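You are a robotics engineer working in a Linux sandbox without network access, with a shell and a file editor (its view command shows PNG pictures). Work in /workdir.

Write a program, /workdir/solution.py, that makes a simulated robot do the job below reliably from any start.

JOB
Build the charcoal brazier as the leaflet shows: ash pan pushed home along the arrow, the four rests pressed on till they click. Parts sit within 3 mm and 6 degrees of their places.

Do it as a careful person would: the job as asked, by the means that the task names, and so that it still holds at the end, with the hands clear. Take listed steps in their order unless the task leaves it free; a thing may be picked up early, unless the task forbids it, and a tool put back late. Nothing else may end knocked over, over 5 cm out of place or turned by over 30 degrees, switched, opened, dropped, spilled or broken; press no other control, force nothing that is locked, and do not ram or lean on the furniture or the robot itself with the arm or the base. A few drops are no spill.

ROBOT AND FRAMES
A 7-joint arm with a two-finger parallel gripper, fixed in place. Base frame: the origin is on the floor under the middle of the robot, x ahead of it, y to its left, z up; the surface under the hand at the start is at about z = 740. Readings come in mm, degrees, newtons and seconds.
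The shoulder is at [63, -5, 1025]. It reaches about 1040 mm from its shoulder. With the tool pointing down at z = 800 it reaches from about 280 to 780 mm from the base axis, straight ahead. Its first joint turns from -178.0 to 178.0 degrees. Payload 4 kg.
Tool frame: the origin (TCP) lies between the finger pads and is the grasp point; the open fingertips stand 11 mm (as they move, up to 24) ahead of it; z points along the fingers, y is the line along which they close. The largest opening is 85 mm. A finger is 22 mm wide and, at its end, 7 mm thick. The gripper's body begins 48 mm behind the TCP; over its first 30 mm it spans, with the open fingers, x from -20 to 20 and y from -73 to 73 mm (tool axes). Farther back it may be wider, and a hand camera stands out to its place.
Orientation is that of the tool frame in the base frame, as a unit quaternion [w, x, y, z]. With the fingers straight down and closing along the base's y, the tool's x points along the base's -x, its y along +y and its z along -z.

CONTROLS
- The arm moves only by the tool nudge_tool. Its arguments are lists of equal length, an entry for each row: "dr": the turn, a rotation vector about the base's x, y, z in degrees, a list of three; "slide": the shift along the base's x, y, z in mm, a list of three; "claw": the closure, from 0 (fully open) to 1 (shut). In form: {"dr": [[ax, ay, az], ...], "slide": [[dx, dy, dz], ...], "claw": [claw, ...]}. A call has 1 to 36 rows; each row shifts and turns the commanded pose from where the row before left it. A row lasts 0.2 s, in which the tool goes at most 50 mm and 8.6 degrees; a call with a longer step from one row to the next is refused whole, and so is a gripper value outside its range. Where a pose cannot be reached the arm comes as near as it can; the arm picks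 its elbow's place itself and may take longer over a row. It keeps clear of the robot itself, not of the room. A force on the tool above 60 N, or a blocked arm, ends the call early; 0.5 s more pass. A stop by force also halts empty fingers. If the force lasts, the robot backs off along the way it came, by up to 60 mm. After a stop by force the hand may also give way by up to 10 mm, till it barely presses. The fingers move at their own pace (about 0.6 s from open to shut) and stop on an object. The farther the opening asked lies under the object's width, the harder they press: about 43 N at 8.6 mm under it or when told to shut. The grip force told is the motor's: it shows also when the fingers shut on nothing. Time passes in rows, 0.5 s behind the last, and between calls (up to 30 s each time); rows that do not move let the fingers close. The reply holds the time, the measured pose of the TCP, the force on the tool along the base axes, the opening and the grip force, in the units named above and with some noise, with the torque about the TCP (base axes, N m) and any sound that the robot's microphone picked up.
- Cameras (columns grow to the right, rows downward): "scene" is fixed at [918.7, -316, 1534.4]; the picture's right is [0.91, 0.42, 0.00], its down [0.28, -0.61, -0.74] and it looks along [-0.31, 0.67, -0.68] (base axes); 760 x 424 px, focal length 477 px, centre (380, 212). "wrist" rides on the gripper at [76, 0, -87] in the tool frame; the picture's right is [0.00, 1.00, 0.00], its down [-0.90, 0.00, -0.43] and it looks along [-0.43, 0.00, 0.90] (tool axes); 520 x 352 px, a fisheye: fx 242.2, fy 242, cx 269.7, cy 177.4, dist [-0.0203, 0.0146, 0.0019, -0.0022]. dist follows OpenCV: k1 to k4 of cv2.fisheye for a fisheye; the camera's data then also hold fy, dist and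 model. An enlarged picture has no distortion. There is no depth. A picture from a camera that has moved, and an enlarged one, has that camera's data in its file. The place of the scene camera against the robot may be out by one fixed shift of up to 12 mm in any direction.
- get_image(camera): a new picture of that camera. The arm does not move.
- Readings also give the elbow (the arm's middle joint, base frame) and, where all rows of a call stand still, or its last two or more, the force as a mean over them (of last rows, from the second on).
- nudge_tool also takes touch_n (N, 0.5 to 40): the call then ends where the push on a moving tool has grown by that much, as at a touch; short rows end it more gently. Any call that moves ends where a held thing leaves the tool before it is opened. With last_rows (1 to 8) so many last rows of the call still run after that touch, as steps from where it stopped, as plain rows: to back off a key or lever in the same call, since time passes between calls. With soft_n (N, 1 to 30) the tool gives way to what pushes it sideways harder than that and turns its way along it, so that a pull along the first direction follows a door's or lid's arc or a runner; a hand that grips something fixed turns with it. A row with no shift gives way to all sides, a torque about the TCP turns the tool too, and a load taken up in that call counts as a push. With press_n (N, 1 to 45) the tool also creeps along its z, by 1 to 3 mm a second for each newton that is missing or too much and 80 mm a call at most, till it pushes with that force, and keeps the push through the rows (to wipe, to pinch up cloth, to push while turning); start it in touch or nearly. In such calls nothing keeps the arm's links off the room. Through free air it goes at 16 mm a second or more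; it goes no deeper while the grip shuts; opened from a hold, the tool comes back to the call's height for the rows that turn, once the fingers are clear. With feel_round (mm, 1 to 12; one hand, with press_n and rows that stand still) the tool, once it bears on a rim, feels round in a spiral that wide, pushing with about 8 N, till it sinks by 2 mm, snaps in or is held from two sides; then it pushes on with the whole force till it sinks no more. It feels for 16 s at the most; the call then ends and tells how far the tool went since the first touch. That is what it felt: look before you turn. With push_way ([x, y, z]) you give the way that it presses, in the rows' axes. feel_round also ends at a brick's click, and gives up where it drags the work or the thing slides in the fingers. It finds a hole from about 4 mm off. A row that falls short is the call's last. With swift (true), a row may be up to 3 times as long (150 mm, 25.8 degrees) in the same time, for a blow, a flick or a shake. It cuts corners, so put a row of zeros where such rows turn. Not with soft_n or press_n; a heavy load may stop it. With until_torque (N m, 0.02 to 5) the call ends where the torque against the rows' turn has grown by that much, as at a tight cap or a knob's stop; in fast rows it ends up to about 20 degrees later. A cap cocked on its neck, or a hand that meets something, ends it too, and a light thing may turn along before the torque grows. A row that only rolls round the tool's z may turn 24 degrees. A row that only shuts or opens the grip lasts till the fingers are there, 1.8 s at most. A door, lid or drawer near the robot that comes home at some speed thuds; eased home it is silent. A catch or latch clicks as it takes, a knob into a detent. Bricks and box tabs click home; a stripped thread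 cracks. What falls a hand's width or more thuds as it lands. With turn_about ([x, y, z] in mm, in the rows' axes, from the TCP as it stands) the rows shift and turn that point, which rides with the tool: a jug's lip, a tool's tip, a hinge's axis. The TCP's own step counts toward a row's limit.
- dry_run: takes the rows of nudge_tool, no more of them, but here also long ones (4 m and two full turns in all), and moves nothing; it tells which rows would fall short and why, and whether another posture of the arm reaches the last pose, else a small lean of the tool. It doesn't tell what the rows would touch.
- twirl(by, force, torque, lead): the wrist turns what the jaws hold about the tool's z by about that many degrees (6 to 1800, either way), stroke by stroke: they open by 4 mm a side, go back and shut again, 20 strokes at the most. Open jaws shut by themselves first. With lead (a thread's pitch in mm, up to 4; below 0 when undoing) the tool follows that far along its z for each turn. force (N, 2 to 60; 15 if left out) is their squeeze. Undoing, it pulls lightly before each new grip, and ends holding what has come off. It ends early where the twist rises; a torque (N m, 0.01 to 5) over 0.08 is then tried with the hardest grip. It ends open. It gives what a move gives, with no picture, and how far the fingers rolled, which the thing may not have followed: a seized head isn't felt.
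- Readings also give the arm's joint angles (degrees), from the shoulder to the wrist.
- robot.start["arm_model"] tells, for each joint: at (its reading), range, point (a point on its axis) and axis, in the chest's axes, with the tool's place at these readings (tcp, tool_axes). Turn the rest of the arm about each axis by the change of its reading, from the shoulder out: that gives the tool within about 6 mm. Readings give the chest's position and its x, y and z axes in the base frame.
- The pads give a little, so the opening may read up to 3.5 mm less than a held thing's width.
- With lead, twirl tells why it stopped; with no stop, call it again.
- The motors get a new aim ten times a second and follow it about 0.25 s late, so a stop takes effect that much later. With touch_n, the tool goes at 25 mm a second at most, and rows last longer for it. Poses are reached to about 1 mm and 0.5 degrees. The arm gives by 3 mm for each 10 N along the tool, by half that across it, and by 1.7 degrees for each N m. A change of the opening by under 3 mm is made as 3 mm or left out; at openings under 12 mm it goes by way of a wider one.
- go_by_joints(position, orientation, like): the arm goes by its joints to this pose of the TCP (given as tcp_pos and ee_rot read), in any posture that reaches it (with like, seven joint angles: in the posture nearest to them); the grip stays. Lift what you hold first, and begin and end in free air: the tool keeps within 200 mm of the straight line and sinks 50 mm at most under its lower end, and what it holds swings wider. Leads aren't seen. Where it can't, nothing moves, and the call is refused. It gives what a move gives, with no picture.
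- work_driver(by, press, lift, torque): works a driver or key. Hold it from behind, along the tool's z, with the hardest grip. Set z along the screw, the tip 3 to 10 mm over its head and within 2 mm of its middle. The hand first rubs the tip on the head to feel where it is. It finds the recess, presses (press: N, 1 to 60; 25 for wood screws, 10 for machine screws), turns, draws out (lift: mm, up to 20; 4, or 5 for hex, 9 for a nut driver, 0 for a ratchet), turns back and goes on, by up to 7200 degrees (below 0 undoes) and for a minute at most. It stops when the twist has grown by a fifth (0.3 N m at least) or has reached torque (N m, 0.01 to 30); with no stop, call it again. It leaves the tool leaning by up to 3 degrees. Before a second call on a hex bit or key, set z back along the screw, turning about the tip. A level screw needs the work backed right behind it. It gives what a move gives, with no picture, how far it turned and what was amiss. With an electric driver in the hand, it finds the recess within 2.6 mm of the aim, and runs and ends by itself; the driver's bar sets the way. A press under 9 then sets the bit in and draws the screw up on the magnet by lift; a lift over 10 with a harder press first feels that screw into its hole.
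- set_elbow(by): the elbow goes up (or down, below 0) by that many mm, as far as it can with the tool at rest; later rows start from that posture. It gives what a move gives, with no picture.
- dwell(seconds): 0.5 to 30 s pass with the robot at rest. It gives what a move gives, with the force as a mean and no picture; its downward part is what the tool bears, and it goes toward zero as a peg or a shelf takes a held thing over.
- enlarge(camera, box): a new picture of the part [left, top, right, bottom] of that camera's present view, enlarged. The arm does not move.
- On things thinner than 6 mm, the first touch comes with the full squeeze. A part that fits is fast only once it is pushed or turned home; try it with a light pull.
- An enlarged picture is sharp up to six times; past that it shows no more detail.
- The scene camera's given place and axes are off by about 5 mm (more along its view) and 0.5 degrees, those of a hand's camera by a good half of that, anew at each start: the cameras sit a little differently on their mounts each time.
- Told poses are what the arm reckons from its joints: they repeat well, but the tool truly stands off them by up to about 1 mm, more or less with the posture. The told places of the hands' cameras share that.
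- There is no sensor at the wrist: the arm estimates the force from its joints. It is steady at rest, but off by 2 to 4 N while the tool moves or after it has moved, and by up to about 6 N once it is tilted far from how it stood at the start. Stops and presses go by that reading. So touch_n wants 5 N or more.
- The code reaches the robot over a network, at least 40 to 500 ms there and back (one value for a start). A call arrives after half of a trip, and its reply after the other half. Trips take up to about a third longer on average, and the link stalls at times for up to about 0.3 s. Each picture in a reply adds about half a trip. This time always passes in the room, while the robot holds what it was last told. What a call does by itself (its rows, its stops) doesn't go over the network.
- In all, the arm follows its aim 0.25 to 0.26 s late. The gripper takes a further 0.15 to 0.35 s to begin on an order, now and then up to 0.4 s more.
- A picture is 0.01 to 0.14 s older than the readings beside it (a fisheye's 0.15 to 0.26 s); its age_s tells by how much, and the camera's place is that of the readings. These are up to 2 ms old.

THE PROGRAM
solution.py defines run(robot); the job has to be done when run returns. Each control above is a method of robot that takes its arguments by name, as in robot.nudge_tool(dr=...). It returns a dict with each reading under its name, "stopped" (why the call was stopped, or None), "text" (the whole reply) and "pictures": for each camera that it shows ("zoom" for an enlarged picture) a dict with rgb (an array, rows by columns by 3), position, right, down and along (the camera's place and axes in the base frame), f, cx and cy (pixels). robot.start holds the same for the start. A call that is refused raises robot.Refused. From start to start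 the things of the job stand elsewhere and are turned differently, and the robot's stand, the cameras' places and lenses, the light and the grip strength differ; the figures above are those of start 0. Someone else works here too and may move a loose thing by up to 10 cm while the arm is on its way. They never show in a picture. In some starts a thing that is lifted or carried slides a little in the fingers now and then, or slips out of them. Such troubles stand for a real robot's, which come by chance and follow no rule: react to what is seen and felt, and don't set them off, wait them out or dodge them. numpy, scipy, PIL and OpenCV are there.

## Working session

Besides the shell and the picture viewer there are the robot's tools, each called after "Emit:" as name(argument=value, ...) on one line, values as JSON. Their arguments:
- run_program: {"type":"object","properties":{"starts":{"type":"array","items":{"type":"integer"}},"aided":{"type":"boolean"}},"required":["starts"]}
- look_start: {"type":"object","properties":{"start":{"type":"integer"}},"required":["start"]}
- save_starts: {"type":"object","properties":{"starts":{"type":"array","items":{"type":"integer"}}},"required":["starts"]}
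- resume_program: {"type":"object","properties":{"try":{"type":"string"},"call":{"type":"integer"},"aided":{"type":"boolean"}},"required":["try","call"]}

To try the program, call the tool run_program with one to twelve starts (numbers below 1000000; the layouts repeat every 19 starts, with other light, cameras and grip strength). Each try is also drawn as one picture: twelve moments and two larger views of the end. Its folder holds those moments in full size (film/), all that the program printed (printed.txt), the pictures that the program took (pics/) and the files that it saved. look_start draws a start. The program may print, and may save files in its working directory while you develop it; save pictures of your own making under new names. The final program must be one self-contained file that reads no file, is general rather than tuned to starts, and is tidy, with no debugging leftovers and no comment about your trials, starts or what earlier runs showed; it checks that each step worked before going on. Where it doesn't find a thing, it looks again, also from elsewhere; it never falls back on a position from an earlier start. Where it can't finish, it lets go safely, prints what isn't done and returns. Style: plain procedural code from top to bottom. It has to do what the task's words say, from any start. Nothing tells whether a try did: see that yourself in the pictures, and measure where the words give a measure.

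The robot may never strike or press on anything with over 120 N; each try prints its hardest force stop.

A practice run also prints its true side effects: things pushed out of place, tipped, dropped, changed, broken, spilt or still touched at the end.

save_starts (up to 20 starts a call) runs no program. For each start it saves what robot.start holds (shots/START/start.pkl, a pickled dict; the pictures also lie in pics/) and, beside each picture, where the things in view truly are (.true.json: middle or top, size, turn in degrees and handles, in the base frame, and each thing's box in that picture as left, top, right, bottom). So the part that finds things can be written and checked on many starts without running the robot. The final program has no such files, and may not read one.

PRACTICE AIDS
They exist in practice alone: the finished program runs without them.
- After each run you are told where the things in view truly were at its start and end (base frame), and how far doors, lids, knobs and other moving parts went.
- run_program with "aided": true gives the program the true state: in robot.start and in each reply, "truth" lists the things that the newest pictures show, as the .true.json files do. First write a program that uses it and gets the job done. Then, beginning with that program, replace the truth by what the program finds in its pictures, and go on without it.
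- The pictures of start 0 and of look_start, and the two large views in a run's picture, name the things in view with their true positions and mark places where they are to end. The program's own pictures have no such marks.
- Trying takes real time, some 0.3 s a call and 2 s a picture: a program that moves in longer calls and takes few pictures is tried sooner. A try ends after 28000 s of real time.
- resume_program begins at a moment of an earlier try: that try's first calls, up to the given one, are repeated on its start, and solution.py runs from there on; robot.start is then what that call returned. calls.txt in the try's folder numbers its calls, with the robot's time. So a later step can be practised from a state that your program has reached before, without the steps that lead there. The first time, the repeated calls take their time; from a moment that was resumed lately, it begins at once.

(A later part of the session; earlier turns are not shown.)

```bash
cd /workdir; cat dev/p0_head.py dev/p1*.py dev/p2*.py
```

```text
"""Builds the charcoal brazier in the order of its leaflet.

The hand camera finds the parts by their edges and colours. Each part is looked at before it is
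gripped, measured again in the fingers, lowered into its place with a force guard, and checked there.
Lengths are in mm and angles in degrees. A part's origin lies under its middle; the frame's arrow
points along its +y.
"""
from functools import lru_cache
from itertools import product
from types import SimpleNamespace

import cv2
import numpy as np
from scipy.spatial import ConvexHull
from scipy.spatial.transform import Rotation

TABLE = 740.0
SHOULDER = np.array([60.0, 0.0, 1025.0])
WRIST = 309.5       # from the TCP back to the wrist joint
UPPER_ARM, FOREARM = 421.0, 314.0
REACH = 715.0       # from the shoulder to the wrist joint
ROW_TIME = 0.2
GRID = 3.0          # cell of the top views that are searched for parts
WHOLE_TABLE = (520, 170), (740, 980)    # middle and half size of the area that is searched

S = SimpleNamespace()   # what is known about the robot and the things on the table


class Thing(SimpleNamespace):
    """A thing on the table. No two are the same, even if they look it."""
    __eq__, __ne__, __hash__ = object.__eq__, object.__ne__, object.__hash__


class Trouble(Exception):
    """A step has not gone as planned."""


# ---------------------------------------------------------------- poses (4 x 4 matrices, mm and degrees)

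def unit(v):
    v = np.asarray(v, float)
    return v / (np.linalg.norm(v, axis=-1, keepdims=True) + 1e-12)


def pose(p=(0, 0, 0), turn=(0, 0, 0)):
    T = np.eye(4)
    T[:3, :3] = Rotation.from_rotvec(np.asarray(turn, float), degrees=True).as_matrix()
    T[:3, 3] = p
    return T


def flat(x, y, z, yaw=0.0):
    return pose((x, y, z), (0, 0, yaw))


def from_axes(p, x, y, z):
    T = np.eye(4)
    T[:3] = np.column_stack([x, y, z, p])
    return T


def inv(T):
    return np.linalg.inv(T)


def put(T, p):
    return np.asarray(p, float) @ T[:3, :3].T + T[:3, 3]


def shifted(T, d):
    T = T.copy()
    T[:3, 3] += d
    return T


def raised(T, height):
    return shifted(T, (0, 0, height))


def turn_of(T):
    return Rotation.from_matrix(T[:3, :3]).as_rotvec(degrees=True)


def yaw_of(T):
    return np.degrees(np.arctan2(T[1, 0] - T[0, 1], T[0, 0] + T[1, 1]))


def tilt_of(T):
    return np.degrees(np.arccos(np.clip(T[2, 2], -1, 1)))


def apart(A, B):
    """Distance and angle between two poses."""
    D = inv(A) @ B
    return np.linalg.norm(D[:3, 3]), np.linalg.norm(turn_of(D))


def wrap(a, period=360.0):
    return (a + period / 2) % period - period / 2


def heading(a):
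    return np.array([np.cos(np.radians(a)), np.sin(np.radians(a)), 0.0])


def bearing(v):
    return np.degrees(np.arctan2(v[..., 1], v[..., 0]))


def ramp(v, zero, one):
    return np.clip((v - zero) / (one - zero), 0, 1)


# ---------------------------------------------------------------- shapes: edges to match, colours, convex solids

def box(xs, ys, zs):
    return np.array([(x, y, z) for x in xs for y in ys for z in zs], float)


def rect(xs, ys, z):
    return np.array([(xs[0], ys[0], z), (xs[1], ys[0], z), (xs[1], ys[1], z), (xs[0], ys[1], z)], float)


def square(half, z):
    return rect((-half, half), (-half, half), z)


def circle(centre, r, axis=2, n=16):
    a = np.arange(n) * 2 * np.pi / n
    return np.asarray(centre, float) + r * np.roll(np.c_[np.cos(a), np.sin(a), 0 * a], axis + 1, 1)


def along(a, b, step):
    """Points spread evenly between a and b."""
    a, b = np.asarray(a, float), np.asarray(b, float)
    n = max(1, int(np.linalg.norm(b - a) / step + 0.4))
    return a + (b - a) * (np.arange(n)[:, None] + 0.5) / n


def around(corners, step):
    return np.vstack([along(a, b, step) for a, b in zip(corners, np.roll(corners, -1, 0))])


def shape():
    none = np.zeros((0, 3))
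    return SimpleNamespace(points=none, ways=none, radii=np.zeros(0), paints=[], solids=[], hulls=[], skin=none)


def add_edge(m, points, ways, radius=0.0):
    m.points = np.vstack([m.points, points])
    m.ways = np.vstack([m.ways, np.broadcast_to(unit(ways), points.shape)])
    m.radii = np.r_[m.radii, np.broadcast_to(radius, len(points))]


def add_line(m, corners, step=4.0):
    for a, b in zip(corners, corners[1:]):
        add_edge(m, along(a, b, step), np.subtract(b, a))


def add_loop(m, corners, step=4.0):
    add_line(m, [*corners, corners[0]], step)


def add_ring(m, centre, r, axis=2, n=16):
    points = circle(centre, r, axis, n)
    add_edge(m, points, np.cross(np.eye(3)[axis], points - centre))


def add_skin(m, points):
    m.skin = np.vstack([m.skin, points])
    m.low, m.high = m.skin.min(0), m.skin.max(0)
    m.bounds, m.middle = box(*zip(m.low, m.high)), (m.low + m.high) / 2


def add_solid(m, *corners):
    """Adds the corners' hull as planes, and points along its edges as the shape's skin."""
    corners = np.vstack(corners).astype(float)
    hull = ConvexHull(corners)
    m.solids.append(np.unique(hull.equations.round(4), axis=0))
    m.hulls.append(corners)
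    skin = [corners]
    for face, (ends, others) in enumerate(zip(hull.simplices, hull.neighbors)):
        for k, other in enumerate(others):
            a, b = corners[np.delete(ends, k)]
            if other > face and np.linalg.norm(a - b) > 12 and hull.equations[face, :3] @ hull.equations[other, :3] < 0.99:
                skin.append(along(a, b, 10))
    add_skin(m, np.vstack(skin))


def add_rod(m, a, b, r, step=2.0):
    for side in (-r, r):
        add_edge(m, along(a, b, step), np.subtract(b, a), side)
    axis = int(np.argmax(abs(np.subtract(b, a))))
    add_solid(m, circle(a, r, axis, 8), circle(b, r, axis, 8))


def add_slab(m, xs, ys, zs, step=4.0):
    for z in zs:
        add_loop(m, rect(xs, ys, z), step)
    add_solid(m, box(xs, ys, zs))


def add_paint(m, what, weight, points):
    """Marks points that show a colour (or, for a number, an edge at that angle); a weight below 0 means they don't."""
    m.paints.append((what, weight, np.asarray(points, float)))


def add_shape(m, part, T):
    add_edge(m, put(T, part.points), part.ways @ T[:3, :3].T, part.radii)
    m.solids += [planes @ inv(T) for planes in part.solids]
    m.hulls += [put(T, corners) for corners in part.hulls]
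    add_skin(m, put(T, part.skin))


def cover(points, eye, solids):
    """How far along its way to the eye each point last comes out of a solid, from 0 (it meets none) to 1."""
    last = np.zeros(len(points))
    for planes in solids:
        a = points @ planes[:, :3].T + planes[:, 3] + 0.25
        b = planes[:, :3] @ eye + planes[:, 3] + 0.25
        t = a / np.where(abs(a - b) < 1e-9, 1e-9, a - b)
        enter = np.where(a > 0, t, 0).max(1)
        leave = np.where(b > 0, t, 1).min(1)
        last = np.maximum(last, leave * ((enter < leave) & ~((a > 0) & (b > 0)).any(1)))
    return last


def hidden(points, eye, m, T):
    """Which points have a shape at a pose between them and the eye."""
    return cover(put(inv(T), points), put(inv(T), eye), m.solids) > 0


def touching(a, A, b, B, margin):
    """Whether shape a at pose A and shape b at pose B come within about margin of each other."""
    pairs = (a, b, inv(B) @ A), (b, a, inv(A) @ B)
    for m, other, D in pairs:
        bounds = put(D, m.bounds)
        if (bounds.min(0) > other.high + margin).any() or (bounds.max(0) < other.low - margin).any():
            return False
    for m, other, D in pairs:
        points = put(D, m.skin)
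        points = points[((points > other.low - margin) & (points < other.high + margin)).all(1)]
        if len(points) and any(((points @ planes[:, :3].T + planes[:, 3]).max(1) < margin).any() for planes in other.solids):
            return True
    return False


# ---------------------------------------------------------------- the things of the job

QUARTERS = [flat(0, 0, 0, a) for a in (0, 90, 180, 270)]
LEANS = (0, 12, -12, 24, -24, 36, -36)
SLOTS = [flat(0, y, 8) for y in (-60, -20, 20, 60)]
ON_ITS_SIDE = pose((-11, 0, 13), (0, 90, 0))    # the pose of a rest in the axes of a toppled one
ON_ITS_FACE = pose((0, 45, 1), (90, 0, 0))      # the pose of a panel that lies flat, with its middle at the origin
UPSIDE_DOWN = pose((0, 0, 90), (0, 180, 0))     # a wall looks the same like this


def pin_shape():
    m = shape()
    add_rod(m, (0, 0, 110), (0, 0, 122), 3, 1.5)
    add_ring(m, (0, 0, 122.5), 3, 2, 12)
    add_ring(m, (0, 0, 126), 1.4, 2, 10)
    return m


def frame_shape():
    m = shape()
    add_slab(m, (-90, 90), (-90, 90), (12, 18), 5)
    add_loop(m, [(0, -23, 18), (21, -57, 18), (0, -46, 18), (-21, -57, 18)], 2.5)
    add_loop(m, rect((-51, 51), (50, 54), 30))
    for x in (-51.3, -45.3, 45.3, 51.3):
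        add_line(m, [(x, -45, 24), (x, 48, 24)])
    for R in QUARTERS:
        add_shape(m, pin_shape(), R @ flat(75, 75, 0))
        add_solid(m, put(R, box((69, 81), (69, 81), (0, 102))), put(R, box((72, 78), (72, 78), (108,))))
        add_solid(m, put(R, box((61, 69), (71, 79), (18, 108))))
        add_solid(m, put(R, box((71, 79), (61, 69), (18, 108))))
        for x, y in ((81, 69), (81, 81), (69, 81)):
            add_line(m, put(R, [(x, y, 25), (x, y, 100)]), 7)
    add_paint(m, "yellow", 0.5, [(0, -34, 18), (0, -40, 18), (-7, -43, 18), (7, -43, 18)])
    add_paint(m, "dark", 0.3, np.vstack([box((-28, 0, 28), (-10, 10, 30), (18,)), around(square(78, 18), 32)]))
    return m


def panel_shape(front=False):
    """A panel as it shows from above."""
    m, faces = shape(), (-0.9, 0.9)
    for y in faces:
        add_line(m, [(-68, y, 4), (-68, y, 86), (-64, y, 90), (64, y, 90), (68, y, 86), (68, y, 4)], 3)
    for x, z in ((-68, 86), (-64, 90), (64, 90), (68, 86), (-68, 4), (68, 4)):
        add_line(m, [(x, -0.6, z), (x, 0.6, z)], 0.3)
    add_solid(m, box((-68, 68), faces, (31 if front else 4, 86)), box((-64, 64), faces, (31 if front else 0, 90)))
    for x in (-1, 1) if front else ():
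        add_solid(m, box((47 * x, 68 * x), faces, (4, 31)), box((47 * x, 64 * x), faces, (0,)))
    return m


def face_shape(front):
    """A panel as it shows from the side."""
    m = shape()
    half = [(64, 0, 90), (68, 0, 86), (68, 0, 4), (64, 0, 0)] + [(47, 0, 0), (47, 0, 31)] * front
    add_loop(m, half + [(-x, y, z) for x, y, z in half[::-1]], 3)
    for x in range(-48, 49, 16) if front else (0,):
        add_ring(m, *(((x, 0, 62.5), 3.7, 1, 8) if front else ((x, 0, 45), 7, 1, 16)))
    add_paint(m, *(("red", 0.3) if front else ("pale", 0.1)), box((-56, -38, 38, 56), (0,), (42, 78)))
    add_skin(m, m.points)
    return m


def rack_shape(full):
    m = shape()
    add_slab(m, (-78, 78), (-74.3, 74.3), (0, 28))
    for slot in SLOTS:
        for x, y, z in box((-74, 74), (-1.85, 1.85), (20,)):
            add_line(m, put(slot, [(x - 4, y, z), (x + 4, y, z)]), 2)
        if full:
            add_shape(m, panel_shape(), slot @ pose(turn=(-1.3 * np.sign(slot[1, 3]), 0, 0)))
    add_paint(m, "wood", -0.3, box((-72, -40, 0, 40, 72), (-68, -40, 0, 40, 68), (28,)))
    add_paint(m, "dark", -0.3, box((-72, 72), (-68, -40, 0, 40, 68), (28,)))
    add_paint(m, "wood", 0.3, around(square(100, 0), 40))
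    add_paint(m, "red", 0.4, box((-50, -20, 20, 50), (-62, 62), (78,)))
    return m


def pan_shape():
    m = shape()
    for z in (0, 24):
        add_line(m, [(-44, -48, z), (-44, 76.5, z), (44, 76.5, z), (44, -48, z)])
    add_solid(m, box((-44, 44), (-48, 76.5), (0, 24)))
    add_slab(m, (-53, 53), (-51.7, -49), (0, 35))
    for x in (-53, 53):
        add_line(m, [(x, -51.7, 0), (x, -51.7, 35)])
    add_rod(m, (0, -62, 19), (0, -74, 19), 12)
    add_ring(m, (0, -76.5, 19), 11, 1)
    add_paint(m, "pale", 0.4, box((-25, 0, 25), (-28, 0, 28, 56), (12,)))
    add_paint(m, "wood", -0.15, box((-5, 5), (-63, -70), (27,)))
    add_paint(m, "pale", -0.3, around(rect((-62, 62), (-64, 94), 12), 40))
    add_paint(m, 90, 0.2, box((-12, 12), (-62, -67, -72), (19,)))
    return m


def bowl_shape():
    m = shape()
    for half, z in ((88, 52), (88, 49), (62, 52), (31, 3)):
        add_loop(m, square(half, z))
    for R in QUARTERS:
        add_ring(m, put(R, (75, 75, 52)), 4.3, 2, 12)
        add_solid(m, put(R, box((62, 88), (-88, 88), (49, 52))))
        add_solid(m, put(R, box((62, 65), (-62, 62), (49,))), put(R, box((39, 42), (-39, 39), (0,))))
    for R in QUARTERS[::2]:
        add_loop(m, put(R, rect((84, 88), (-22, 22), 70)), 2)
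        add_solid(m, put(R, box((84, 88), (-22, 22), (52, 70))))
        for x, y, z in put(R, rect((84, 88), (-22, 22), 52)):
            add_line(m, [(x, y, z), (x, y, 70)], 3)
    add_paint(m, "dark", 0.4, np.vstack([around(square(76, 52), 30), around(square(50, 28), 33)]))
    add_paint(m, "dark", -0.3, around(square(108, 52), 36))
    return m


def grate_shape():
    m = shape()
    add_slab(m, (-37.8, 37.8), (-37.8, 37.8), (0, 6), 2.5)
    for k in range(-3, 3):
        add_loop(m, rect((11.65 * k + 2.95, 11.65 * k + 8.7), (-32, 32), 6), 7)
    add_rod(m, (0, 0, 8), (0, 0, 32), 8, 3)
    add_ring(m, (0, 0, 32.5), 7.9, 2, 40)
    add_paint(m, "wood", -0.3, box((-30, -10, 10, 30), (-30, -10, 10, 30), (6,)))
    add_paint(m, "wood", 0.3, around(square(52, 0), 26))
    return m


def rest_shape():
    m = shape()
    for r, z, n in ((13, 0, 32), (12.9, 21.3, 40), (4.9, 21.3, 14), (5, 27.6, 16), (2.3, 30.7, 8)):
        add_ring(m, (0, 0, z), r, 2, n)
    add_rod(m, (0, 0, 0), (0, 0, 21.2), 12.9, 4)
    add_rod(m, (0, 0, 21.3), (0, 0, 27.5), 4.9, 3)
    add_paint(m, "yellow", 1.5, circle((0, 0, 22), 7, 2, 12))
    add_paint(m, "yellow", -1.5, circle((0, 0, 22), 18, 2, 16))
    add_paint(m, "wood", 0.3, circle((0, 0, 0), 32, 2, 16))
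    return m


def toppled_rest_shape():
    m = shape()
    add_shape(m, rest_shape(), ON_ITS_SIDE)
    add_ring(m, (4.6, 0, 13), 13, 0, 40)
    add_paint(m, "yellow", 1.5, circle((0, 0, 24), 7, 2, 12))
    add_paint(m, "yellow", -1.5, circle((0, 0, 18), 20, 2, 16))
    add_paint(m, "wood", 0.3, circle((0, 0, 0), 36, 2, 16))
    return m


def griddle_shape():
    m = shape()
    for r, z in ((99, 0), (99, 12), (97, 12)):
        add_ring(m, (0, 0, z), r, 2, 80)
    add_solid(m, circle((0, 0, 0), 99, 2, 32), circle((0, 0, 12), 99, 2, 32))
    for x in (-1, 1):
        add_rod(m, (97.3 * x, -17, 36.3), (97.3 * x, 17, 36.3), 3, 1.5)
        for y in (-22, 22):
            add_rod(m, (94.3 * x, y, 14), (96.7 * x, y, 31), 3)
    add_paint(m, "dark", 0.4, np.vstack([circle((0, 0, 6), r, 2, 12) for r in (20, 55, 85)]))
    add_paint(m, "dark", -0.3, circle((0, 0, 6), 116, 2, 20))
    add_paint(m, "pale", 0.2, box((-97.3, 97.3), (-15, -5, 5, 15), (36,)))
    return m


def leaflet_shape():
    m = shape()
    add_loop(m, [(-210, -96, 2), (210, -96, 2), (210, 38, 265), (-210, 38, 265)], 8)
    add_solid(m, box((-210, 210), (-96, 96), (0,)), box((-210, 210), (38,), (265,)))
    slope = [(0, -96 + 0.506 * z, z) for z in (12, 48, 96, 144)]
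    add_paint(m, "pale", 0.5, [np.add(p, (x, 0, 0)) for p in slope for x in (-202, -120, -40, 40, 120, 202)])
    add_paint(m, "pale", -0.3, [np.add(p, (x, 0, 0)) for p in slope[:3] for x in (-220, 220)])
    add_paint(m, "wood", 0.3, along((-210, -108, 0), (210, -108, 0), 40))
    return m


@lru_cache(None)
def finger_shape(gap):
    """The fingers and their links in the tool's axes, for an opening in whole mm."""
    m = shape()
    g, tip = gap / 2, fingertip(gap)
    for s in (-1, 1):
        add_solid(m, box((-11, 11), (s * g, s * (g + 7)), (tip - 38, tip)))
        add_solid(m, box((-8, 8), (s * (g + 7), s * (g + 12)), (tip - 6,)),
                  box((-13.5, 13.5), (s * (g + 1), s * (g + 24)), (tip - 38, tip - 54)))
        add_solid(m, box((-19.5, 19.5), (s * g, s * (g + 18)), (tip - 46,)), box((-19.5, 19.5), (s * 6, s * 22), (-85,)))
        add_solid(m, box((-13.5, 13.5), (s * (g + 12), s * (g + 30)), (tip - 40, tip - 54)),
                  box((-13.5, 13.5), (s * 52, s * (68 + gap / 12)), (-62, -85)))
    add_solid(m, box((-20, 20), (-30, 30), (-55, -80)))
    return m


@lru_cache(None)
def hand_shape(gap):
    """The fingers with the gripper's body, the camera and the wrist."""
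    m = shape()
    add_shape(m, finger_shape(gap), np.eye(4))
    add_solid(m, box((-38, 38), (-42, 42), (-78, -150)))
    add_solid(m, box((64, 96), (-14, 14), (-80, -115)))
    add_solid(m, box((30, 75), (-48, 48), (-140, -180)))
    add_solid(m, circle((0, 0, -150), 48, 2, 8), circle((0, 0, -WRIST - 50), 48, 2, 8))
    return m


def fingertip(gap):
    """How far the fingertips stand ahead of the TCP."""
    return 24 - 13 * (min(gap, 85) / 85) ** 2.2


PIN = pin_shape()
SHAPES = {"frame": frame_shape(), "rack": rack_shape(False), "wall": panel_shape(), "front": panel_shape(True),
          "pan": pan_shape(), "bowl": bowl_shape(), "grate": grate_shape(), "rest": rest_shape(),
          "toppled rest": toppled_rest_shape(), "griddle": griddle_shape(), "leaflet": leaflet_shape()}
FACES = {"wall": face_shape(False), "front": face_shape(True)}
RESTS = ("rest", "toppled rest")
# The least turn after which a thing looks the same (0: any turn).
PERIOD = {"frame": 360, "rack": 180, "wall": 180, "front": 180, "pan": 360, "bowl": 180, "grate": 180,
          "rest": 0, "toppled rest": 360, "griddle": 180, "leaflet": 360}
# What it takes to believe in a thing: the score of its search, and the share of its edges that show.
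LEAST_SCORE = {"frame": 0.2, "rack": 0.4, "pan": 0.7, "bowl": 0.6, "grate": 0.7, "rest": 0.8, "toppled rest": 0.8,
               "griddle": 0.7, "leaflet": 0.7}
LEAST_SHARE = {"frame": 0.35, "rack": 0.25, "wall": 0.25, "front": 0.25, "pan": 0.35, "bowl": 0.35, "grate": 0.35,
               "rest": 0.45, "toppled rest": 0.45, "griddle": 0.35, "leaflet": 0.1}
# Poses that the search can't tell from the right one.
MIX_UPS = {"grate": [flat(x, 0, 0) for x in range(-12, 13, 4)],
           "toppled rest": [flat(0, 0, 0, a) for a in range(0, 360, 20)]}

# The leaflet's steps: each part with its place on the frame.
STEPS = [("wall", flat(0, 75, 18)), ("wall", flat(-75, 0, 18, 90)), ("wall", flat(75, 0, 18, 90)),
         ("front", flat(0, -75, 18)), ("pan", flat(0, -27, 18)), ("bowl", flat(0, 0, 60)), ("grate", flat(0, 0, 64)),
         *[("rest", R @ flat(75, 75, 112)) for R in QUARTERS], ("griddle", flat(0, 0, 134))]
# The pan is carried from the first of these places to the last, and pushed from there by its knob.
PAN_WAY = [flat(0, y, 21) for y in (-162, -120, -79)]


def tool_at(p, yaw, lean=0.0):
    """Tool pose with the camera's side towards yaw and the fingers down, leaning towards that side."""
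    return flat(*p, yaw) @ pose(turn=(0, -lean, 0)) @ np.diag([1.0, -1.0, -1.0, 1.0])


def pinches(p, floor, yaws, width, opening, copies=QUARTERS[:1], leans=LEANS, lifts=True, roll=0.0, cost=0.0):
    """Grips round the point p of a part, with the fingertips no lower than floor."""
    grips = []
    for R, yaw, lean in product(copies, yaws, leans):
        cos, sin, _ = heading(abs(lean))
        depth = (p[2] - floor - 11 * sin) / cos - fingertip(width)
        T = R @ pose(p, (0, roll, 0)) @ tool_at((0, 0, 0), yaw, lean) @ pose((0, 0, depth))
        grips.append(SimpleNamespace(pose=T, width=width, opening=opening, lean=abs(lean), lifts=lifts,
                                     cost=cost + (lean / 16) ** 2 + 0.4 * (lean < 0)))
    return grips


ANY_WAY = range(0, 360, 30)
ROLLS = [pose((0, 0, 13), (a, 0, 0)) for a in (-22, -12, 12, 22)]    # about the axis of a toppled rest
# A panel is taken by the middle of its top edge; further along it, or less deeply, only where it has to be.
PANEL_GRIPS = pinches((0, 0, 75), 60, (0, 180), 2, 22) + [
    grip for x, floor, cost in ((0, 64, 4), (25, 64, 4), (-25, 64, 4), (0, 80, 8), (40, 78, 9), (-40, 78, 9))
    for grip in pinches((x, 0, 78), floor, (0, 180), 2, 20, leans=(0, 24, -24, 45, -45) if floor < 70 else (0,), cost=cost)]
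GRIPS = {"frame": pinches((75, 71, 97), 85, (0, 180), 20, 44, QUARTERS, lifts=False)
                  + pinches((71, 75, 97), 85, (90, 270), 20, 44, QUARTERS, lifts=False),
         "wall": PANEL_GRIPS,
         "front": PANEL_GRIPS,
         "pan": [grip for x in (42.7, -42.7)
                 for grip in pinches((x, -22, 16), 6.5, (90, 270), 3, 22, leans=(0, 8, -8, 16, -16, 26, -26))],
         "bowl": pinches((86, 0, 62), 54, (90, 270), 4, 24, QUARTERS[::2])
                 + pinches((86, 0, 62), 54, (0, 180), 44, 62, QUARTERS[::2], (*LEANS, 46, -46), False),
         "grate": pinches((0, 0, 20), 9, ANY_WAY, 16, 38),
         "rest": pinches((0, 0, 13), 3.5, ANY_WAY, 26, 44) + pinches((0, 0, 15), 8, range(5, 360, 10), 26, 36, cost=2),
         "toppled rest": pinches((0, 0, 13), 3, (0, 180), 26, 44) + pinches((3, 0, 13), 3, (180,), 26, 44, leans=(50,))
                         + pinches((0, 0, 0), -4, (0, 180), 26, 36, ROLLS, cost=2)
                         + pinches((4.5, 0, 13), 3, (90, 270), 31, 47, cost=2),
         "griddle": pinches((96.7, 0, 20), 5.5, (90, 270), 6, 24, QUARTERS[::2], roll=2)
                    + pinches((95.4, 0, 27), 15, (0, 180), 50, 68, QUARTERS[::2], (*LEANS, 46, -46), False)}
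# Poses of the shut fingers against the pan's knob.
PUSHES = [tool_at((0, -76.5, 17), 90 * side, lean * side) @ pose((-11 * side, 0, -24))
          for lean in (12, 24, 3) for side in (1, -1)]
```

```bash
cd /workdir; cat dev/p3*.py dev/p4*.py
```

```text
# ---------------------------------------------------------------- pictures

def mount_of(shot, tool):
    """The camera's pose in the tool's axes, as it is told."""
    u, _, v = np.linalg.svd(np.column_stack([shot["right"], shot["down"], shot["along"]]))
    return inv(tool) @ from_axes(shot["position"], *(u @ v).T)


def fisheye(points, tool):
    """Where points lie in the hand camera's own picture."""
    q = put(inv(tool @ S.mount), points)
    r = np.hypot(q[:, 0], q[:, 1]) + 1e-9
    a = np.minimum(np.arctan2(r, q[:, 2]), 1.5)
    a = a * np.polyval([*S.lens["dist"][::-1], 1], a * a)
    return q[:, :2] * (a / r)[:, None] * (S.lens["f"], S.lens["fy"]) + (S.lens["cx"], S.lens["cy"])


def picture(points):
    """An enlarged picture of the hand camera that takes in the points as far as it can."""
    note(S.robot.dwell(seconds=0.5))
    uv = fisheye(points, S.tool)
    first = np.array([60, 0])
    last = np.array(S.lens["rgb"].shape[1::-1]) - first
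    low = np.clip(np.minimum(uv.min(0) - 8, uv.mean(0) - 100), first, last - 200)
    high = np.clip(uv.max(0) + 8, low + 200, last)
    return view_of(S.robot.enlarge(camera="wrist", box=[int(v) for v in (*low, *high)])["pictures"]["zoom"])


def view_of(shot):
    rgb = shot["rgb"].astype(np.float32)
    view = SimpleNamespace(tool=S.tool, f=shot["f"], centre=np.array([shot["cx"], shot["cy"]]),
                           size=np.array(rgb.shape[1::-1]), hand=finger_shape(round(S.gap)),
                           tone=cv2.GaussianBlur(16 * np.sqrt(rgb + 4), (0, 0), 0.6), colours=colours(rgb))
    covered = np.zeros(rgb.shape[:2], np.uint8)
    for corners in view.hand.hulls:
        uv, depth = project(view, put(S.tool, corners))
        cv2.fillConvexPoly(covered, cv2.convexHull(uv[depth > 1].astype(np.int32)), 1)
    view.free = 1 - cv2.dilate(covered, np.ones((9, 9))).astype(np.float32)
    return view


def colours(rgb):
    """How well each pixel fits each colour, from -1 to 1. Brightness is judged against the table's wood."""
    r, g, b = np.moveaxis(cv2.GaussianBlur(rgb, (0, 0), 0.7), 2, 0)
    warmth, hue = (r - b) / (r + 20), (g - b) / np.maximum(r - b, 10)
    wooden = ramp(warmth, 0.28, 0.4) * ramp(hue, 0.15, 0.3)
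    table = wooden > 0.9
    light = (r + g) / (np.median((r + g)[table]) if table.sum() > 2000 else 380)
    fits = {"wood": wooden * ramp(light, 0.5, 0.75), "dark": ramp(light, 0.7, 0.5),
            "pale": ramp(warmth, 0.25, 0.12) * ramp(light, 0.55, 0.75),
            "red": ramp(warmth, 0.3, 0.42) * ramp(hue, 0.36, 0.22),
            "yellow": 0.5 + ramp(warmth, 0.15, 0.35) * (ramp(hue, 0.25, 0.85) - 0.5)}
    return {name: (2 * share - 1).astype(np.float32) for name, share in fits.items()}


def camera(view):
    return view.tool @ S.mount


def project(view, points):
    q = put(inv(camera(view)), points)
    return q[..., :2] / np.maximum(q[..., 2:], 1) * view.f + view.centre, q[..., 2]


def sample(image, uv):
    uv = uv.astype(np.float32)
    return cv2.remap(image, uv[..., 0], uv[..., 1], cv2.INTER_LINEAR)


# ---------------------------------------------------------------- finding a thing on the table

def top_view(views, centre, half):
    """A part of the table as seen from straight above.

    Its layer(z, what) maps, at the height z, a colour or the strength of edges that run at some angle.
    """
    low, high = np.subtract(centre, half), np.add(centre, half)
    x, y = np.meshgrid(np.arange(low[0], high[0], GRID), np.arange(low[1], high[1], GRID))

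    @lru_cache(12)
    def level(z):
        points = np.dstack([x, y, 0 * x + TABLE + z])
        sums, total = 0, 1e-6
        for view in views:
            uv, depth = project(view, points)
            eye = camera(view)[:3, 3]
            seen = cv2.erode(sample(view.free, uv) * (depth > 1), np.ones((3, 3))) > 0.99
            weight = (seen * ((eye[2] - TABLE) ** 2 / ((points - eye) ** 2).sum(2)) ** 3).astype(np.float32)
            tone = sample(cv2.GaussianBlur(view.tone, (0, 0), 0.3 * GRID * view.f / (eye[2] - TABLE)), uv)
            gx, gy = cv2.Sobel(tone, -1, 1, 0, ksize=1), cv2.Sobel(tone, -1, 0, 1, ksize=1)
            xx, yy, xy = (cv2.GaussianBlur((a * b).sum(2), (0, 0), 0.6) for a, b in ((gx, gx), (gy, gy), (gx, gy)))
            layers = [(yy - xx) / (xx + yy + 900), -2 * xy / (xx + yy + 900)]
            sums = sums + weight * np.array(layers + [sample(image, uv) for image in view.colours.values()])
            total = total + weight
        return dict(zip(["cos", "sin", *views[0].colours], sums / (total + 0.003)))

    @lru_cache(48)
    def layer(z, what):
        if isinstance(what, str):
            return level(z)[what]
        cos, sin = heading(2 * what)[:2].astype(np.float32)
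        return level(z)["cos"] * cos + level(z)["sin"] * sin

    return SimpleNamespace(layer=layer, low=low, size=x.shape)


def search(kind, m, top):
    """The poses on the table at which a shape matches a top view, the best first, each with its score."""
    level = (abs(m.ways[:, 2]) < 0.1) & (m.radii == 0) & ~hidden(m.points, (0, 0, 500), m, np.eye(4))
    keep = np.flatnonzero(level)[::max(1, level.sum() // 110)]
    marks = [(p, bearing(way), 1 / len(keep)) for p, way in zip(m.points[keep], m.ways[keep])]
    marks += [(p, colour, weight / len(points)) for colour, weight, points in m.paints for p in points]
    radius = max(np.hypot(*p[:2]) for p, _, _ in marks)
    pad = int(radius / GRID) + 2
    rows, columns = top.size
    best = np.full((rows - 2 * pad, columns - 2 * pad), -9, np.float32)
    yaws = np.zeros_like(best)
    for yaw in np.linspace(0, PERIOD[kind], int(np.radians(PERIOD[kind]) * radius / 9) + 1, endpoint=False):
        score = np.zeros_like(best)
        cells = pad + np.rint(put(flat(0, 0, 0, yaw), [p for p, _, _ in marks]) / GRID).astype(int)
        for (p, what, weight), (u, v, _) in zip(marks, cells):
            image = top.layer(6 * round(p[2] / 6), what if isinstance(what, str) else 15 * round((what + yaw) / 15) % 180)
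            cv2.scaleAdd(image[v:v + len(best), u:u + best.shape[1]], weight, score, score)
        yaws[score > best] = yaw
        best = np.maximum(best, score)
    peaks = np.argwhere(best == cv2.dilate(best, np.ones((9, 9))))
    peaks = sorted(peaks, key=lambda cell: -best[tuple(cell)])[:30]
    return [(float(best[v, u]), flat(*(top.low + GRID * (pad + np.array([u, v]))), TABLE, yaws[v, u])) for v, u in peaks]


# ---------------------------------------------------------------- fitting a shape's edges to pictures

def edge_profiles(m, T, view, blinds, width):
    """For each visible edge point: its place, how its picture shifts as it moves, and the edges across it."""
    eye = camera(view)[:3, 3]
    ways = m.ways @ T[:3, :3].T
    points = put(T, m.points)
    points += m.radii[:, None] * unit(np.cross(ways, points - eye))
    uv, depth = project(view, points)
    keep = (depth > 15) & (uv > 4).all(1) & (uv < view.size - 5).all(1)
    keep &= np.linalg.norm(np.cross(ways, unit(points - eye)), axis=1) > 0.15
    for other, B in [(m, T), (view.hand, view.tool), *blinds]:
        keep[keep] = ~hidden(points[keep], eye, other, B)
    points, ways, uv = points[keep], ways[keep], uv[keep]
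    offsets = np.arange(-width - 1, width + 1.1, 0.5)
    if not keep.any():
        return points, points, np.zeros((0, len(offsets) - 4))
    tangent = unit(project(view, points + 0.1 * ways)[0] - uv)
    normal = tangent[:, ::-1] * (-1, 1)
    pull = np.column_stack([((project(view, points + 0.1 * d)[0] - uv) * normal).sum(1) * 10 for d in np.eye(3)])
    across = uv[:, None] + offsets[:, None] * normal[:, None]
    tone = sum(cv2.remap(view.tone, *np.moveaxis(across + k * tangent[:, None], 2, 0).astype(np.float32),
                         cv2.INTER_LINEAR, borderMode=cv2.BORDER_REPLICATE) for k in (-1.5, 0, 1.5)) / 3
    return points, pull, np.linalg.norm(tone[:, 3:-1] - tone[:, 1:-3], axis=2)


def levers(points, pull, A):
    """How far edge points shift in their picture for shifts along, and turns about, the axes of A."""
    return np.hstack([pull @ A[:3, :3], np.radians(np.cross(points - A[:3, 3], pull) @ A[:3, :3])])


def best_overlay(J, profiles, spread):
    """The change of pose that lays most edge points on edges, by a narrowing random search."""
    random = np.random.default_rng(0)
    strength = (profiles / (profiles + 15)).astype(np.float32)
    strength -= cv2.blur(strength, (15, 1))
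    count, middle = len(J), (profiles.shape[1] - 1) / 2
    mean, cover = np.zeros(len(spread)), np.diag(spread ** 2)
    for blur in (3, 2.5, 2, 1.5, 1, 1, 0.7):
        tries = random.multivariate_normal(mean, cover, 1200)
        cells = np.clip(np.rint(2 * tries @ J.T + middle), 0, 2 * middle).astype(int)
        score = cv2.GaussianBlur(strength, (13, 1), blur)[np.arange(count), cells].mean(1)
        elite = tries[np.argsort(-score + 0.002 * ((tries / spread) ** 2).sum(1))[:30]]
        mean, cover = elite[:8].mean(0), 1.5 * np.cov(elite.T) + np.diag((0.01 * spread) ** 2)
    return mean


def nearest_edges(profiles):
    """Offset of the sharpest edge near the middle of each profile, and how much it counts."""
    offsets = (np.arange(profiles.shape[1]) - (profiles.shape[1] - 1) / 2) / 2
    a, b, c = profiles[:, :-2], profiles[:, 1:-1], profiles[:, 2:]
    peak = (b > a) & (b >= c) & (b > 3.5)
    k = np.argmax(peak * np.minimum(b, 30) * np.exp(-0.25 * offsets[1:-1] ** 2), axis=1)
    a, b, c, peak = (v[np.arange(len(k)), k] for v in (a, b, c, peak))
    return offsets[k + 1] + peak * 0.25 * (a - c) / np.minimum(a - 2 * b + c, -1e-6), peak * np.minimum(b / 15, 1)


def fit(m, T, views, spread, axes=None, blinds=(), trim=None):
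    """The pose near T at which a shape's edges lie on those of the pictures, and the share of them that do.

    spread tells how far the pose may be off along and about the axes of a pose (its own, if none is given).
    With a spread for trim, the camera's place on the hand is corrected too.
    """
    axes = T if axes is None else axes
    spread = np.maximum(np.r_[spread, np.zeros(6) if trim is None else trim], 1e-3)
    total = np.zeros(12)
    scale = max(view.f / np.linalg.norm(camera(view)[:3, 3] - put(T, m.points.mean(0))) for view in views)
    for width in (int(np.clip(2.5 * scale * spread[:3].max(), 20, 60)), 3, 3, 3):
        seen = [edge_profiles(m, T, view, blinds, width) for view in views]
        J = np.vstack([np.hstack([levers(points, pull, axes), -levers(points, pull, camera(view))])
                       for view, (points, pull, _) in zip(views, seen)])
        profiles = np.vstack([profile for _, _, profile in seen])
        if len(J) < 8:
            return T, 0.0
        if width > 3:
            step = best_overlay(J[::1 + len(J) // 500], profiles[::1 + len(J) // 500], spread)
        else:
            offsets, weights = nearest_edges(profiles)
            step = np.zeros(12)
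            for _ in range(5):
                trust = weights / (1 + (offsets - J @ step) ** 2 / 1.5) ** 2 * min(1, 150 / len(J))
                step = np.linalg.solve(J.T @ (J * trust[:, None]) + np.diag(spread ** -2),
                                       J.T @ (trust * offsets) - total / spread ** 2)
        total += step
        T = axes @ pose(step[:3], step[3:6]) @ inv(axes) @ T
        if trim is not None:
            S.mount = S.mount @ pose(step[6:9], step[9:])
    return T, float(np.mean(weights * (abs(offsets - J @ step) < 1.0)))


# ---------------------------------------------------------------- finding a thing that may lie anyhow

def strange_edges(view, known):
    """Maps of a view: the distance to the nearest edge of each direction that no known thing explains,
    and the height below which the known things hide what there is."""
    eye = camera(view)[:3, 3]
    slopes = np.array([cv2.Sobel(view.tone, -1, *order) for order in ((1, 0), (0, 1))])
    gx, gy = np.take_along_axis(slopes, (slopes ** 2).sum(0).argmax(2)[None, ..., None], 3)[..., 0]
    edges = (cv2.Canny(gx.astype(np.int16), gy.astype(np.int16), 25, 55, L2gradient=True) > 0) & (view.free > 0)
    pixels = box(*(np.arange(0, n, 3) for n in view.size[::-1]), (0,))[:, 1::-1]
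    rays = np.c_[(pixels - view.centre) / view.f, np.ones(len(pixels))] @ camera(view)[:3, :3].T
    ground = eye + rays * (TABLE - eye[2]) / np.minimum(rays[:, 2:], -0.1)
    covers = [cover(put(inv(B), ground), put(inv(B), eye), m.solids) for m, B in known]
    covered = np.max([np.sign(c) if m is SHAPES["leaflet"] else c for c, (m, _) in zip(covers, known)], 0)
    floor = (TABLE + covered * (eye[2] - TABLE)).reshape(len(np.unique(pixels[:, 1])), -1)
    floor = cv2.resize(cv2.erode(floor, np.ones((2, 2))), None, fx=3, fy=3)[:view.size[1], :view.size[0]]
    floor[view.free == 0] = floor[[0, -1]] = floor[:, [0, -1]] = np.inf
    explained = np.zeros((8, *edges.shape), np.uint8)
    for m, B in known:
        u, v, slant, length, z = outline(view, m.points, m.ways, m.radii, B[None])
        for k in np.flatnonzero(z[0] > floor[v[0], u[0]] - 6):
            cv2.circle(explained[slant[0, k]], (u[0, k], v[0, k]), 3, 1, -1)
    slant = np.degrees(np.arctan2(gx, -gy))
    lines = [edges & (abs(wrap(slant - 22.5 * k, 180)) < 20) & ~explained[[k - 1, k, k - 7]].any(0) for k in range(8)]
    return np.array([cv2.distanceTransform(1 - line.astype(np.uint8), cv2.DIST_L2, 3) for line in lines]), floor


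def outline(view, points, ways, radii, poses):
    """For edge points at many poses: their pixel, direction (one of eight), foreshortening and height."""
    local = (inv(camera(view)) @ poses).astype(np.float32)
    q = local[:, :3, :3] @ points.T.astype(np.float32) + local[:, :3, 3:]
    w = local[:, :3, :3] @ ways.T.astype(np.float32)
    depth = np.maximum(q[:, 2], 20)
    x, y = q[:, 0] / depth, q[:, 1] / depth
    dx, dy = w[:, 0] - x * w[:, 2], w[:, 1] - y * w[:, 2]
    length = np.hypot(dx, dy) + 1e-6
    aside = radii.astype(np.float32) / depth / length
    u, v = (np.clip(c * view.f + middle + 0.5, 0, size - 1).astype(int)
            for c, middle, size in zip((x - dy * aside, y + dx * aside), view.centre, view.size))
    slant = np.rint(np.arctan2(dy, dx) * (8 / np.pi)).astype(int) % 8
    return u, v, slant, length, poses[:, 2, :3] @ points.T + poses[:, 2, 3:]


def likeness(m, poses, views, maps, blur, count):
    """How well a shape fits the strange edges and the colours of some views, at each of many poses."""
    keep = np.flatnonzero(~hidden(m.points, (0, 0, 500), m, np.eye(4)))
    keep = keep[::max(1, len(keep) // count)]
    score = np.zeros(len(poses))
    for view, (distance, floor) in zip(views, maps):
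        u, v, slant, length, z = outline(view, m.points[keep], m.ways[keep], m.radii[keep], poses)
        near = np.maximum(0, 1 - distance[slant, v, u] / blur)
        score += ((near - 0.25) * np.minimum(length, 1) * (z > floor[v, u] - 6)).mean(1)
        for colour, weight, points in m.paints:
            if isinstance(colour, str) and weight > 0:
                u, v, _, _, z = outline(view, points, points, np.zeros(len(points)), poses)
                score += min(weight, 0.4) / 2 * (view.colours[colour][v, u] * (z > floor[v, u] - 6)).mean(1)
    return score / len(views)


def locate(m, attitudes, p, radius, views, known, guesses):
    """The pose that best fits a shape which has fallen near p, in about one of the attitudes or at a guess.

    Many random poses are tried, and the best of them are varied in ever smaller steps.
    """
    random = np.random.default_rng(0)
    maps = [strange_edges(view, known) for view in views]
    middle, size = m.middle, np.linalg.norm(m.high - m.low)

    def scattered(poses, shift, turn):
        new, centres = poses.copy(), poses[:, :3, :3] @ middle + poses[:, :3, 3]
        turns = Rotation.from_rotvec(random.normal(size=(len(poses), 3)) * turn, degrees=True).as_matrix()
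        new[:, :3, :3] = turns @ poses[:, :3, :3]
        new[:, :3, 3] = centres + random.normal(size=(len(poses), 3)) * shift - new[:, :3, :3] @ middle
        new[:, 2, 3] += np.maximum(0, TABLE - 1 - (new[:, 2, :3] @ m.bounds.T).min(1) - new[:, 2, 3] - size / 20)
        return new

    def scores(poses, blur, count):
        return np.concatenate([likeness(m, poses[k:k + 4000], views, maps, blur, count) for k in range(0, len(poses), 4000)])

    count = int(60000 + 3000 * radius)
    poses = np.array([shifted(flat(0, 0, 0, yaw) @ A @ pose(-middle), (*p[:2], 0)) for A in attitudes for yaw in range(0, 360, 4)])
    poses = scattered(poses[random.integers(len(poses), size=count)], (radius, radius, 0), random.uniform(0, 35, (count, 1)))
    poses[:, 2, 3] = TABLE - (poses[:, 2, :3] @ m.skin[::len(m.skin) // 30 + 1].T).min(1) + 125 * random.random(count) ** 2.5
    poses = np.array([*guesses, *poses[np.argsort(-scores(poses, 5 + size / 14, 40))[:500]]])
    for step, blur, keep in zip(np.geomspace(9, 0.8, 12), np.geomspace(5 + size / 14, 2.5, 12), np.geomspace(400, 12, 12)):
        brood = scattered(np.repeat(poses, 40, 0), step * np.array([0.7, 0.7, 1.2]), step * 150 / size)
        brood[::40] = poses
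        score = scores(brood, blur, 70).reshape(-1, 40)
        poses = brood[40 * np.arange(len(poses)) + score.argmax(1)][np.argsort(-score.max(1))[:int(keep)]]
    poses = np.array([fit(m, T, views, (2, 2, 2, *[250 / size] * 3), blinds=known)[0] for T in [*poses, *guesses]])
    return poses[scores(poses, 2.5, 400).argmax()]


# ---------------------------------------------------------------- what the arm can reach, and what is in its way

def polar(T):
    """Azimuth and radius round the arm's base, height, the hand's twist against the azimuth, and its lean."""
    out = T[:3, 3] - SHOULDER
    upright = T @ np.diag([1.0, -1.0, -1.0, 1.0])
    yaw = yaw_of(upright)
    lean = turn_of(flat(0, 0, 0, -yaw) @ upright)
    return np.array([bearing(out), np.hypot(*out[:2]), T[2, 3], wrap(yaw - bearing(out)), *lean[:2]])


def unpolar(v):
    p = SHOULDER + v[1] * heading(v[0])
    return flat(p[0], p[1], v[2], v[0] + v[3]) @ pose(turn=(v[4], v[5], 0)) @ np.diag([1.0, -1.0, -1.0, 1.0])


def wrist_of(T):
    return T[..., :3, 3] - WRIST * T[..., :3, 2] - SHOULDER


def stretch(T):
    """How far the wrist is from the shoulder at tool poses; infinite where the arm can't take a pose.

    Poses at which the upper arm would lean back count as such: the shoulder flips over there.
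    """
    x, y, z = np.moveaxis(wrist_of(T), -1, 0)
    out, span = np.hypot(x, y), np.sqrt(x * x + y * y + z * z)
    upper, fore = (np.arctan2(z, out) + side * np.arccos(np.clip((span ** 2 + a * a - b * b) / (2 * span * a), -1, 1))
                   for side, a, b in ((1, UPPER_ARM, FOREARM), (-1, FOREARM, UPPER_ARM)))
    straight = (x * T[..., 0, 2] + y * T[..., 1, 2]) / out * np.cos(fore) + T[..., 2, 2] * np.sin(fore)
    off_base = np.linalg.norm(T[..., :2, 3] - SHOULDER[:2], axis=-1)
    return np.where((258 < span) & (span < REACH) & (upper < 1.52) & (off_base > 225) & (straight > -0.4), span, np.inf)


def strain(tools):
    """How awkward rows of tool poses are; infinite if one is out of reach or twists the wrist too far."""
    tools = np.asarray(tools)
    twist = abs(wrap(bearing(tools[..., :3, 1]) + 90 - bearing(wrist_of(tools)))).max(-1)
    return np.maximum(0, stretch(tools).max(-1) - 680) / 20 + np.where(twist < 155, (twist / 130) ** 4, np.inf)


def others(*left_out):
    return [t for t in S.things if t is not S.held and t not in left_out]


def in_the_way(m, poses, things, margin):
    """The things that a shape comes too near at any of the poses."""
    return [t for t in things if any(touching(m, T, SHAPES[t.kind], t.pose, margin) for T in poses)]


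def burden():
    """The hand and what it holds, as shapes with their poses in the tool's axes."""
    return [(hand_shape(round(S.gap)), np.eye(4))] + ([(SHAPES[S.held.kind], S.grip)] if S.held else [])


def headroom():
    """The height at which things are carried over all else but the leaflet."""
    return max([put(t.pose, SHAPES[t.kind].bounds)[:, 2].max() for t in others() if t.kind != "leaflet"] + [TABLE + 126]) + 20


def overhead(T):
    lowest = min(put(T @ G, m.skin)[:, 2].min() for m, G in burden())
    return raised(T, max(0, headroom() - lowest))


def tucked(T):
    """The nearest pose, further in or out, that is within reach and clear of the leaflet."""
    outward = heading(bearing(T[:3, 3] - SHOULDER))
    tall = [t for t in S.things if t.kind == "leaflet"]
    for d in sorted(range(-400, 250, 8), key=abs):
        U = shifted(T, d * outward)
        if stretch(U) < np.inf and not any(in_the_way(m, [U @ G], tall, 12) for m, G in burden()):
            return U
    return T


# ---------------------------------------------------------------- moving the arm

def note(reply):
    """Takes in the readings of a reply. Tells why its call was stopped, if it was."""
    w, x, y, z = reply["ee_rot"]
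    S.reply = reply
    S.tool = pose(reply["tcp_pos"], Rotation.from_quat([x, y, z, w]).as_rotvec(degrees=True))
    S.gap = reply["finger_gap"]
    S.clicked = S.clicked or "snap" in str(reply.get("heard"))
    if S.held and S.gap < 1:
        thing, S.held = S.held, None
        thing.lost = S.tool @ S.grip
        raise Trouble(f"the {thing.kind} has left the fingers")
    if S.held and S.gap < S.width - 1.5:    # the fingers are closing further, maybe on nothing
        S.width = S.gap
        note(S.robot.dwell(seconds=0.5))
    return reply.get("stopped")


def between(A, B, t):
    T = pose(turn=t * turn_of(B @ inv(A))) @ A
    T[:3, 3] = A[:3, 3] + t * (B[:3, 3] - A[:3, 3])
    return T


def follow(path, speed=200.0, **options):
    """Moves the tool through the poses of path, easing in and out. Tells why it was stopped, if it was."""
    path = [S.tool] + list(path)
    steps = [apart(A, B) for A, B in zip(path, path[1:])]
    clock = np.r_[0, np.cumsum([max(d / speed, a / 40, 1e-6) for d, a in steps])] / ROW_TIME
    calls = int(np.ceil(clock[-1] / 29))
    span = clock[-1] / calls
    easing = [0.3, 0.65] if speed > 60 and span > 2 else []
    pace = np.array(easing + [1.0] * int(np.ceil(span - 2 * sum(easing))) + easing[::-1])
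    for call in range(calls):
        last, slide, dr = S.tool, [], []
        for t in span * (call + np.cumsum(pace) / pace.sum()):
            k = min(np.searchsorted(clock, t) - 1, len(steps) - 1)
            T = between(path[k], path[k + 1], (t - clock[k]) / (clock[k + 1] - clock[k]))
            d, w = T[:3, 3] - last[:3, 3], turn_of(T @ inv(last))
            share = 1 / max(1, np.linalg.norm(d) / 49, np.linalg.norm(w) / 8.4)
            slide.append((d * share).tolist())
            dr.append((w * share).tolist())
            last = between(last, T, share)
        stopped = note(S.robot.nudge_tool(dr=dr, slide=slide, claw=[S.claw] * len(dr), **options))
        if stopped:
            break
    return stopped


def move(path, speed=200.0):
    stopped = follow(path, speed)
    if stopped and "left the tool" in stopped and not S.held:   # the arm has felt the last thing it touched go
        stopped = follow(path[np.argmin([apart(S.tool, T)[0] for T in path]):], speed)
    if stopped:
        raise Trouble(f"a move was stopped: {stopped}")


def way_left(T):
    """The shift that brings the held part, or else the TCP, to where it is at a pose of the tool.

    It is given in whole mm, since the arm goes by those.
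    """
    point = S.grip[:3, 3] if S.held else np.zeros(3)
    return np.rint(put(T, point) - put(S.tool, point))


def aim(T):
    """Takes out what is left of the way to a pose."""
    if apart(S.tool, T)[1] > 0.7:
        move([T], 60)
    if way_left(T).any():
        move([shifted(S.tool, way_left(T))], 60)
    if np.linalg.norm(way_left(T)) > 3 or apart(S.tool, T)[1] > 2:
        raise Trouble("a pose was not reached")


def rise():
    """Goes straight up till the hand and what it holds are above the things on the table."""
    height = overhead(S.tool)[2, 3] - S.tool[2, 3]
    if height > 3:
        move([tucked(raised(S.tool, h)) for h in np.linspace(0, height, int(height / 25) + 2)[1:]], 150)


def travel(goal):
    """Takes the hand up, round the arm's base and down to a pose."""
    rise()
    top = overhead(goal)
    a, b = polar(S.tool), polar(top)
    bend, roll = S.reply["joint angles"][5:]
    a[3] = roll + wrap(a[3] - roll) if bend > 0 else a[3]
    count = int(abs((b - a) / (5, 40, 40, 10, 10, 10)).max()) + 2
    move([tucked(overhead(unpolar(a + (b - a) * t))) for t in np.linspace(0, 1, count)[1:]], 230)
    height = top[2, 3] - goal[2, 3]
    if height > 3 or apart(S.tool, goal)[0] > 6:
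        move([tucked(raised(goal, h)) for h in np.linspace(height, 0, int(height / 25) + 2)[1:-1]] + [goal], 120)


def hop(goal):
    """Goes straight to a pose if it is near and the way is free, else over the things."""
    way = [between(S.tool, goal, t) for t in np.linspace(0, 1, 12)[1:]]
    swept = [(m, [T @ G for T in way]) for m, G in burden()]
    lowest = min(put(T, m.skin)[:, 2].min() for m, poses in swept for T in poses)
    if (apart(S.tool, goal)[0] < 200 and strain(way) < np.inf and lowest > TABLE + 10
            and not any(in_the_way(m, poses, others(), 10) for m, poses in swept)):
        move(way, 100)
    else:
        travel(goal)


def straighten():
    """Brings the arm back into line when its elbow has swung aside or its wrist has flipped over."""
    az, joints = bearing(wrist_of(S.tool)), S.reply["joint angles"]
    if abs(joints[0] - az) > 35 or joints[5] < 0:
        twist = np.clip(polar(S.tool)[3], -140, 140)
        T = tool_at(SHOULDER + 440 * heading(az) + (0, 0, 40), az + twist)
        travel(T)
        x, y, z, w = Rotation.from_matrix(T[:3, :3]).as_quat()
        note(S.robot.go_by_joints(position=T[:3, 3].tolist(), orientation=[w, x, y, z], like=[az, 12, 0, 88, 0, 80, twist]))


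def feel(goal, force=13.0, speed=25.0):
    """Shifts straight to a pose unless something is met, and tells how far short of it the tool has ended."""
    way = way_left(goal)
    end = shifted(S.tool, way)
    follow([end], speed, touch_n=force)
    return float((end[:3, 3] - S.tool[:3, 3]) @ unit(way))


def press(force, **options):
    still = [[0, 0, 0]] * 10
    note(S.robot.nudge_tool(dr=still, slide=still, claw=[S.claw] * 10, press_n=force, push_way=[0, 0, -1], **options))


def jaws(gap):
    S.claw = float(np.clip(1 - gap / 85, 0, 1))
    note(S.robot.nudge_tool(dr=[[0, 0, 0]], slide=[[0, 0, 0]], claw=[S.claw]))
```

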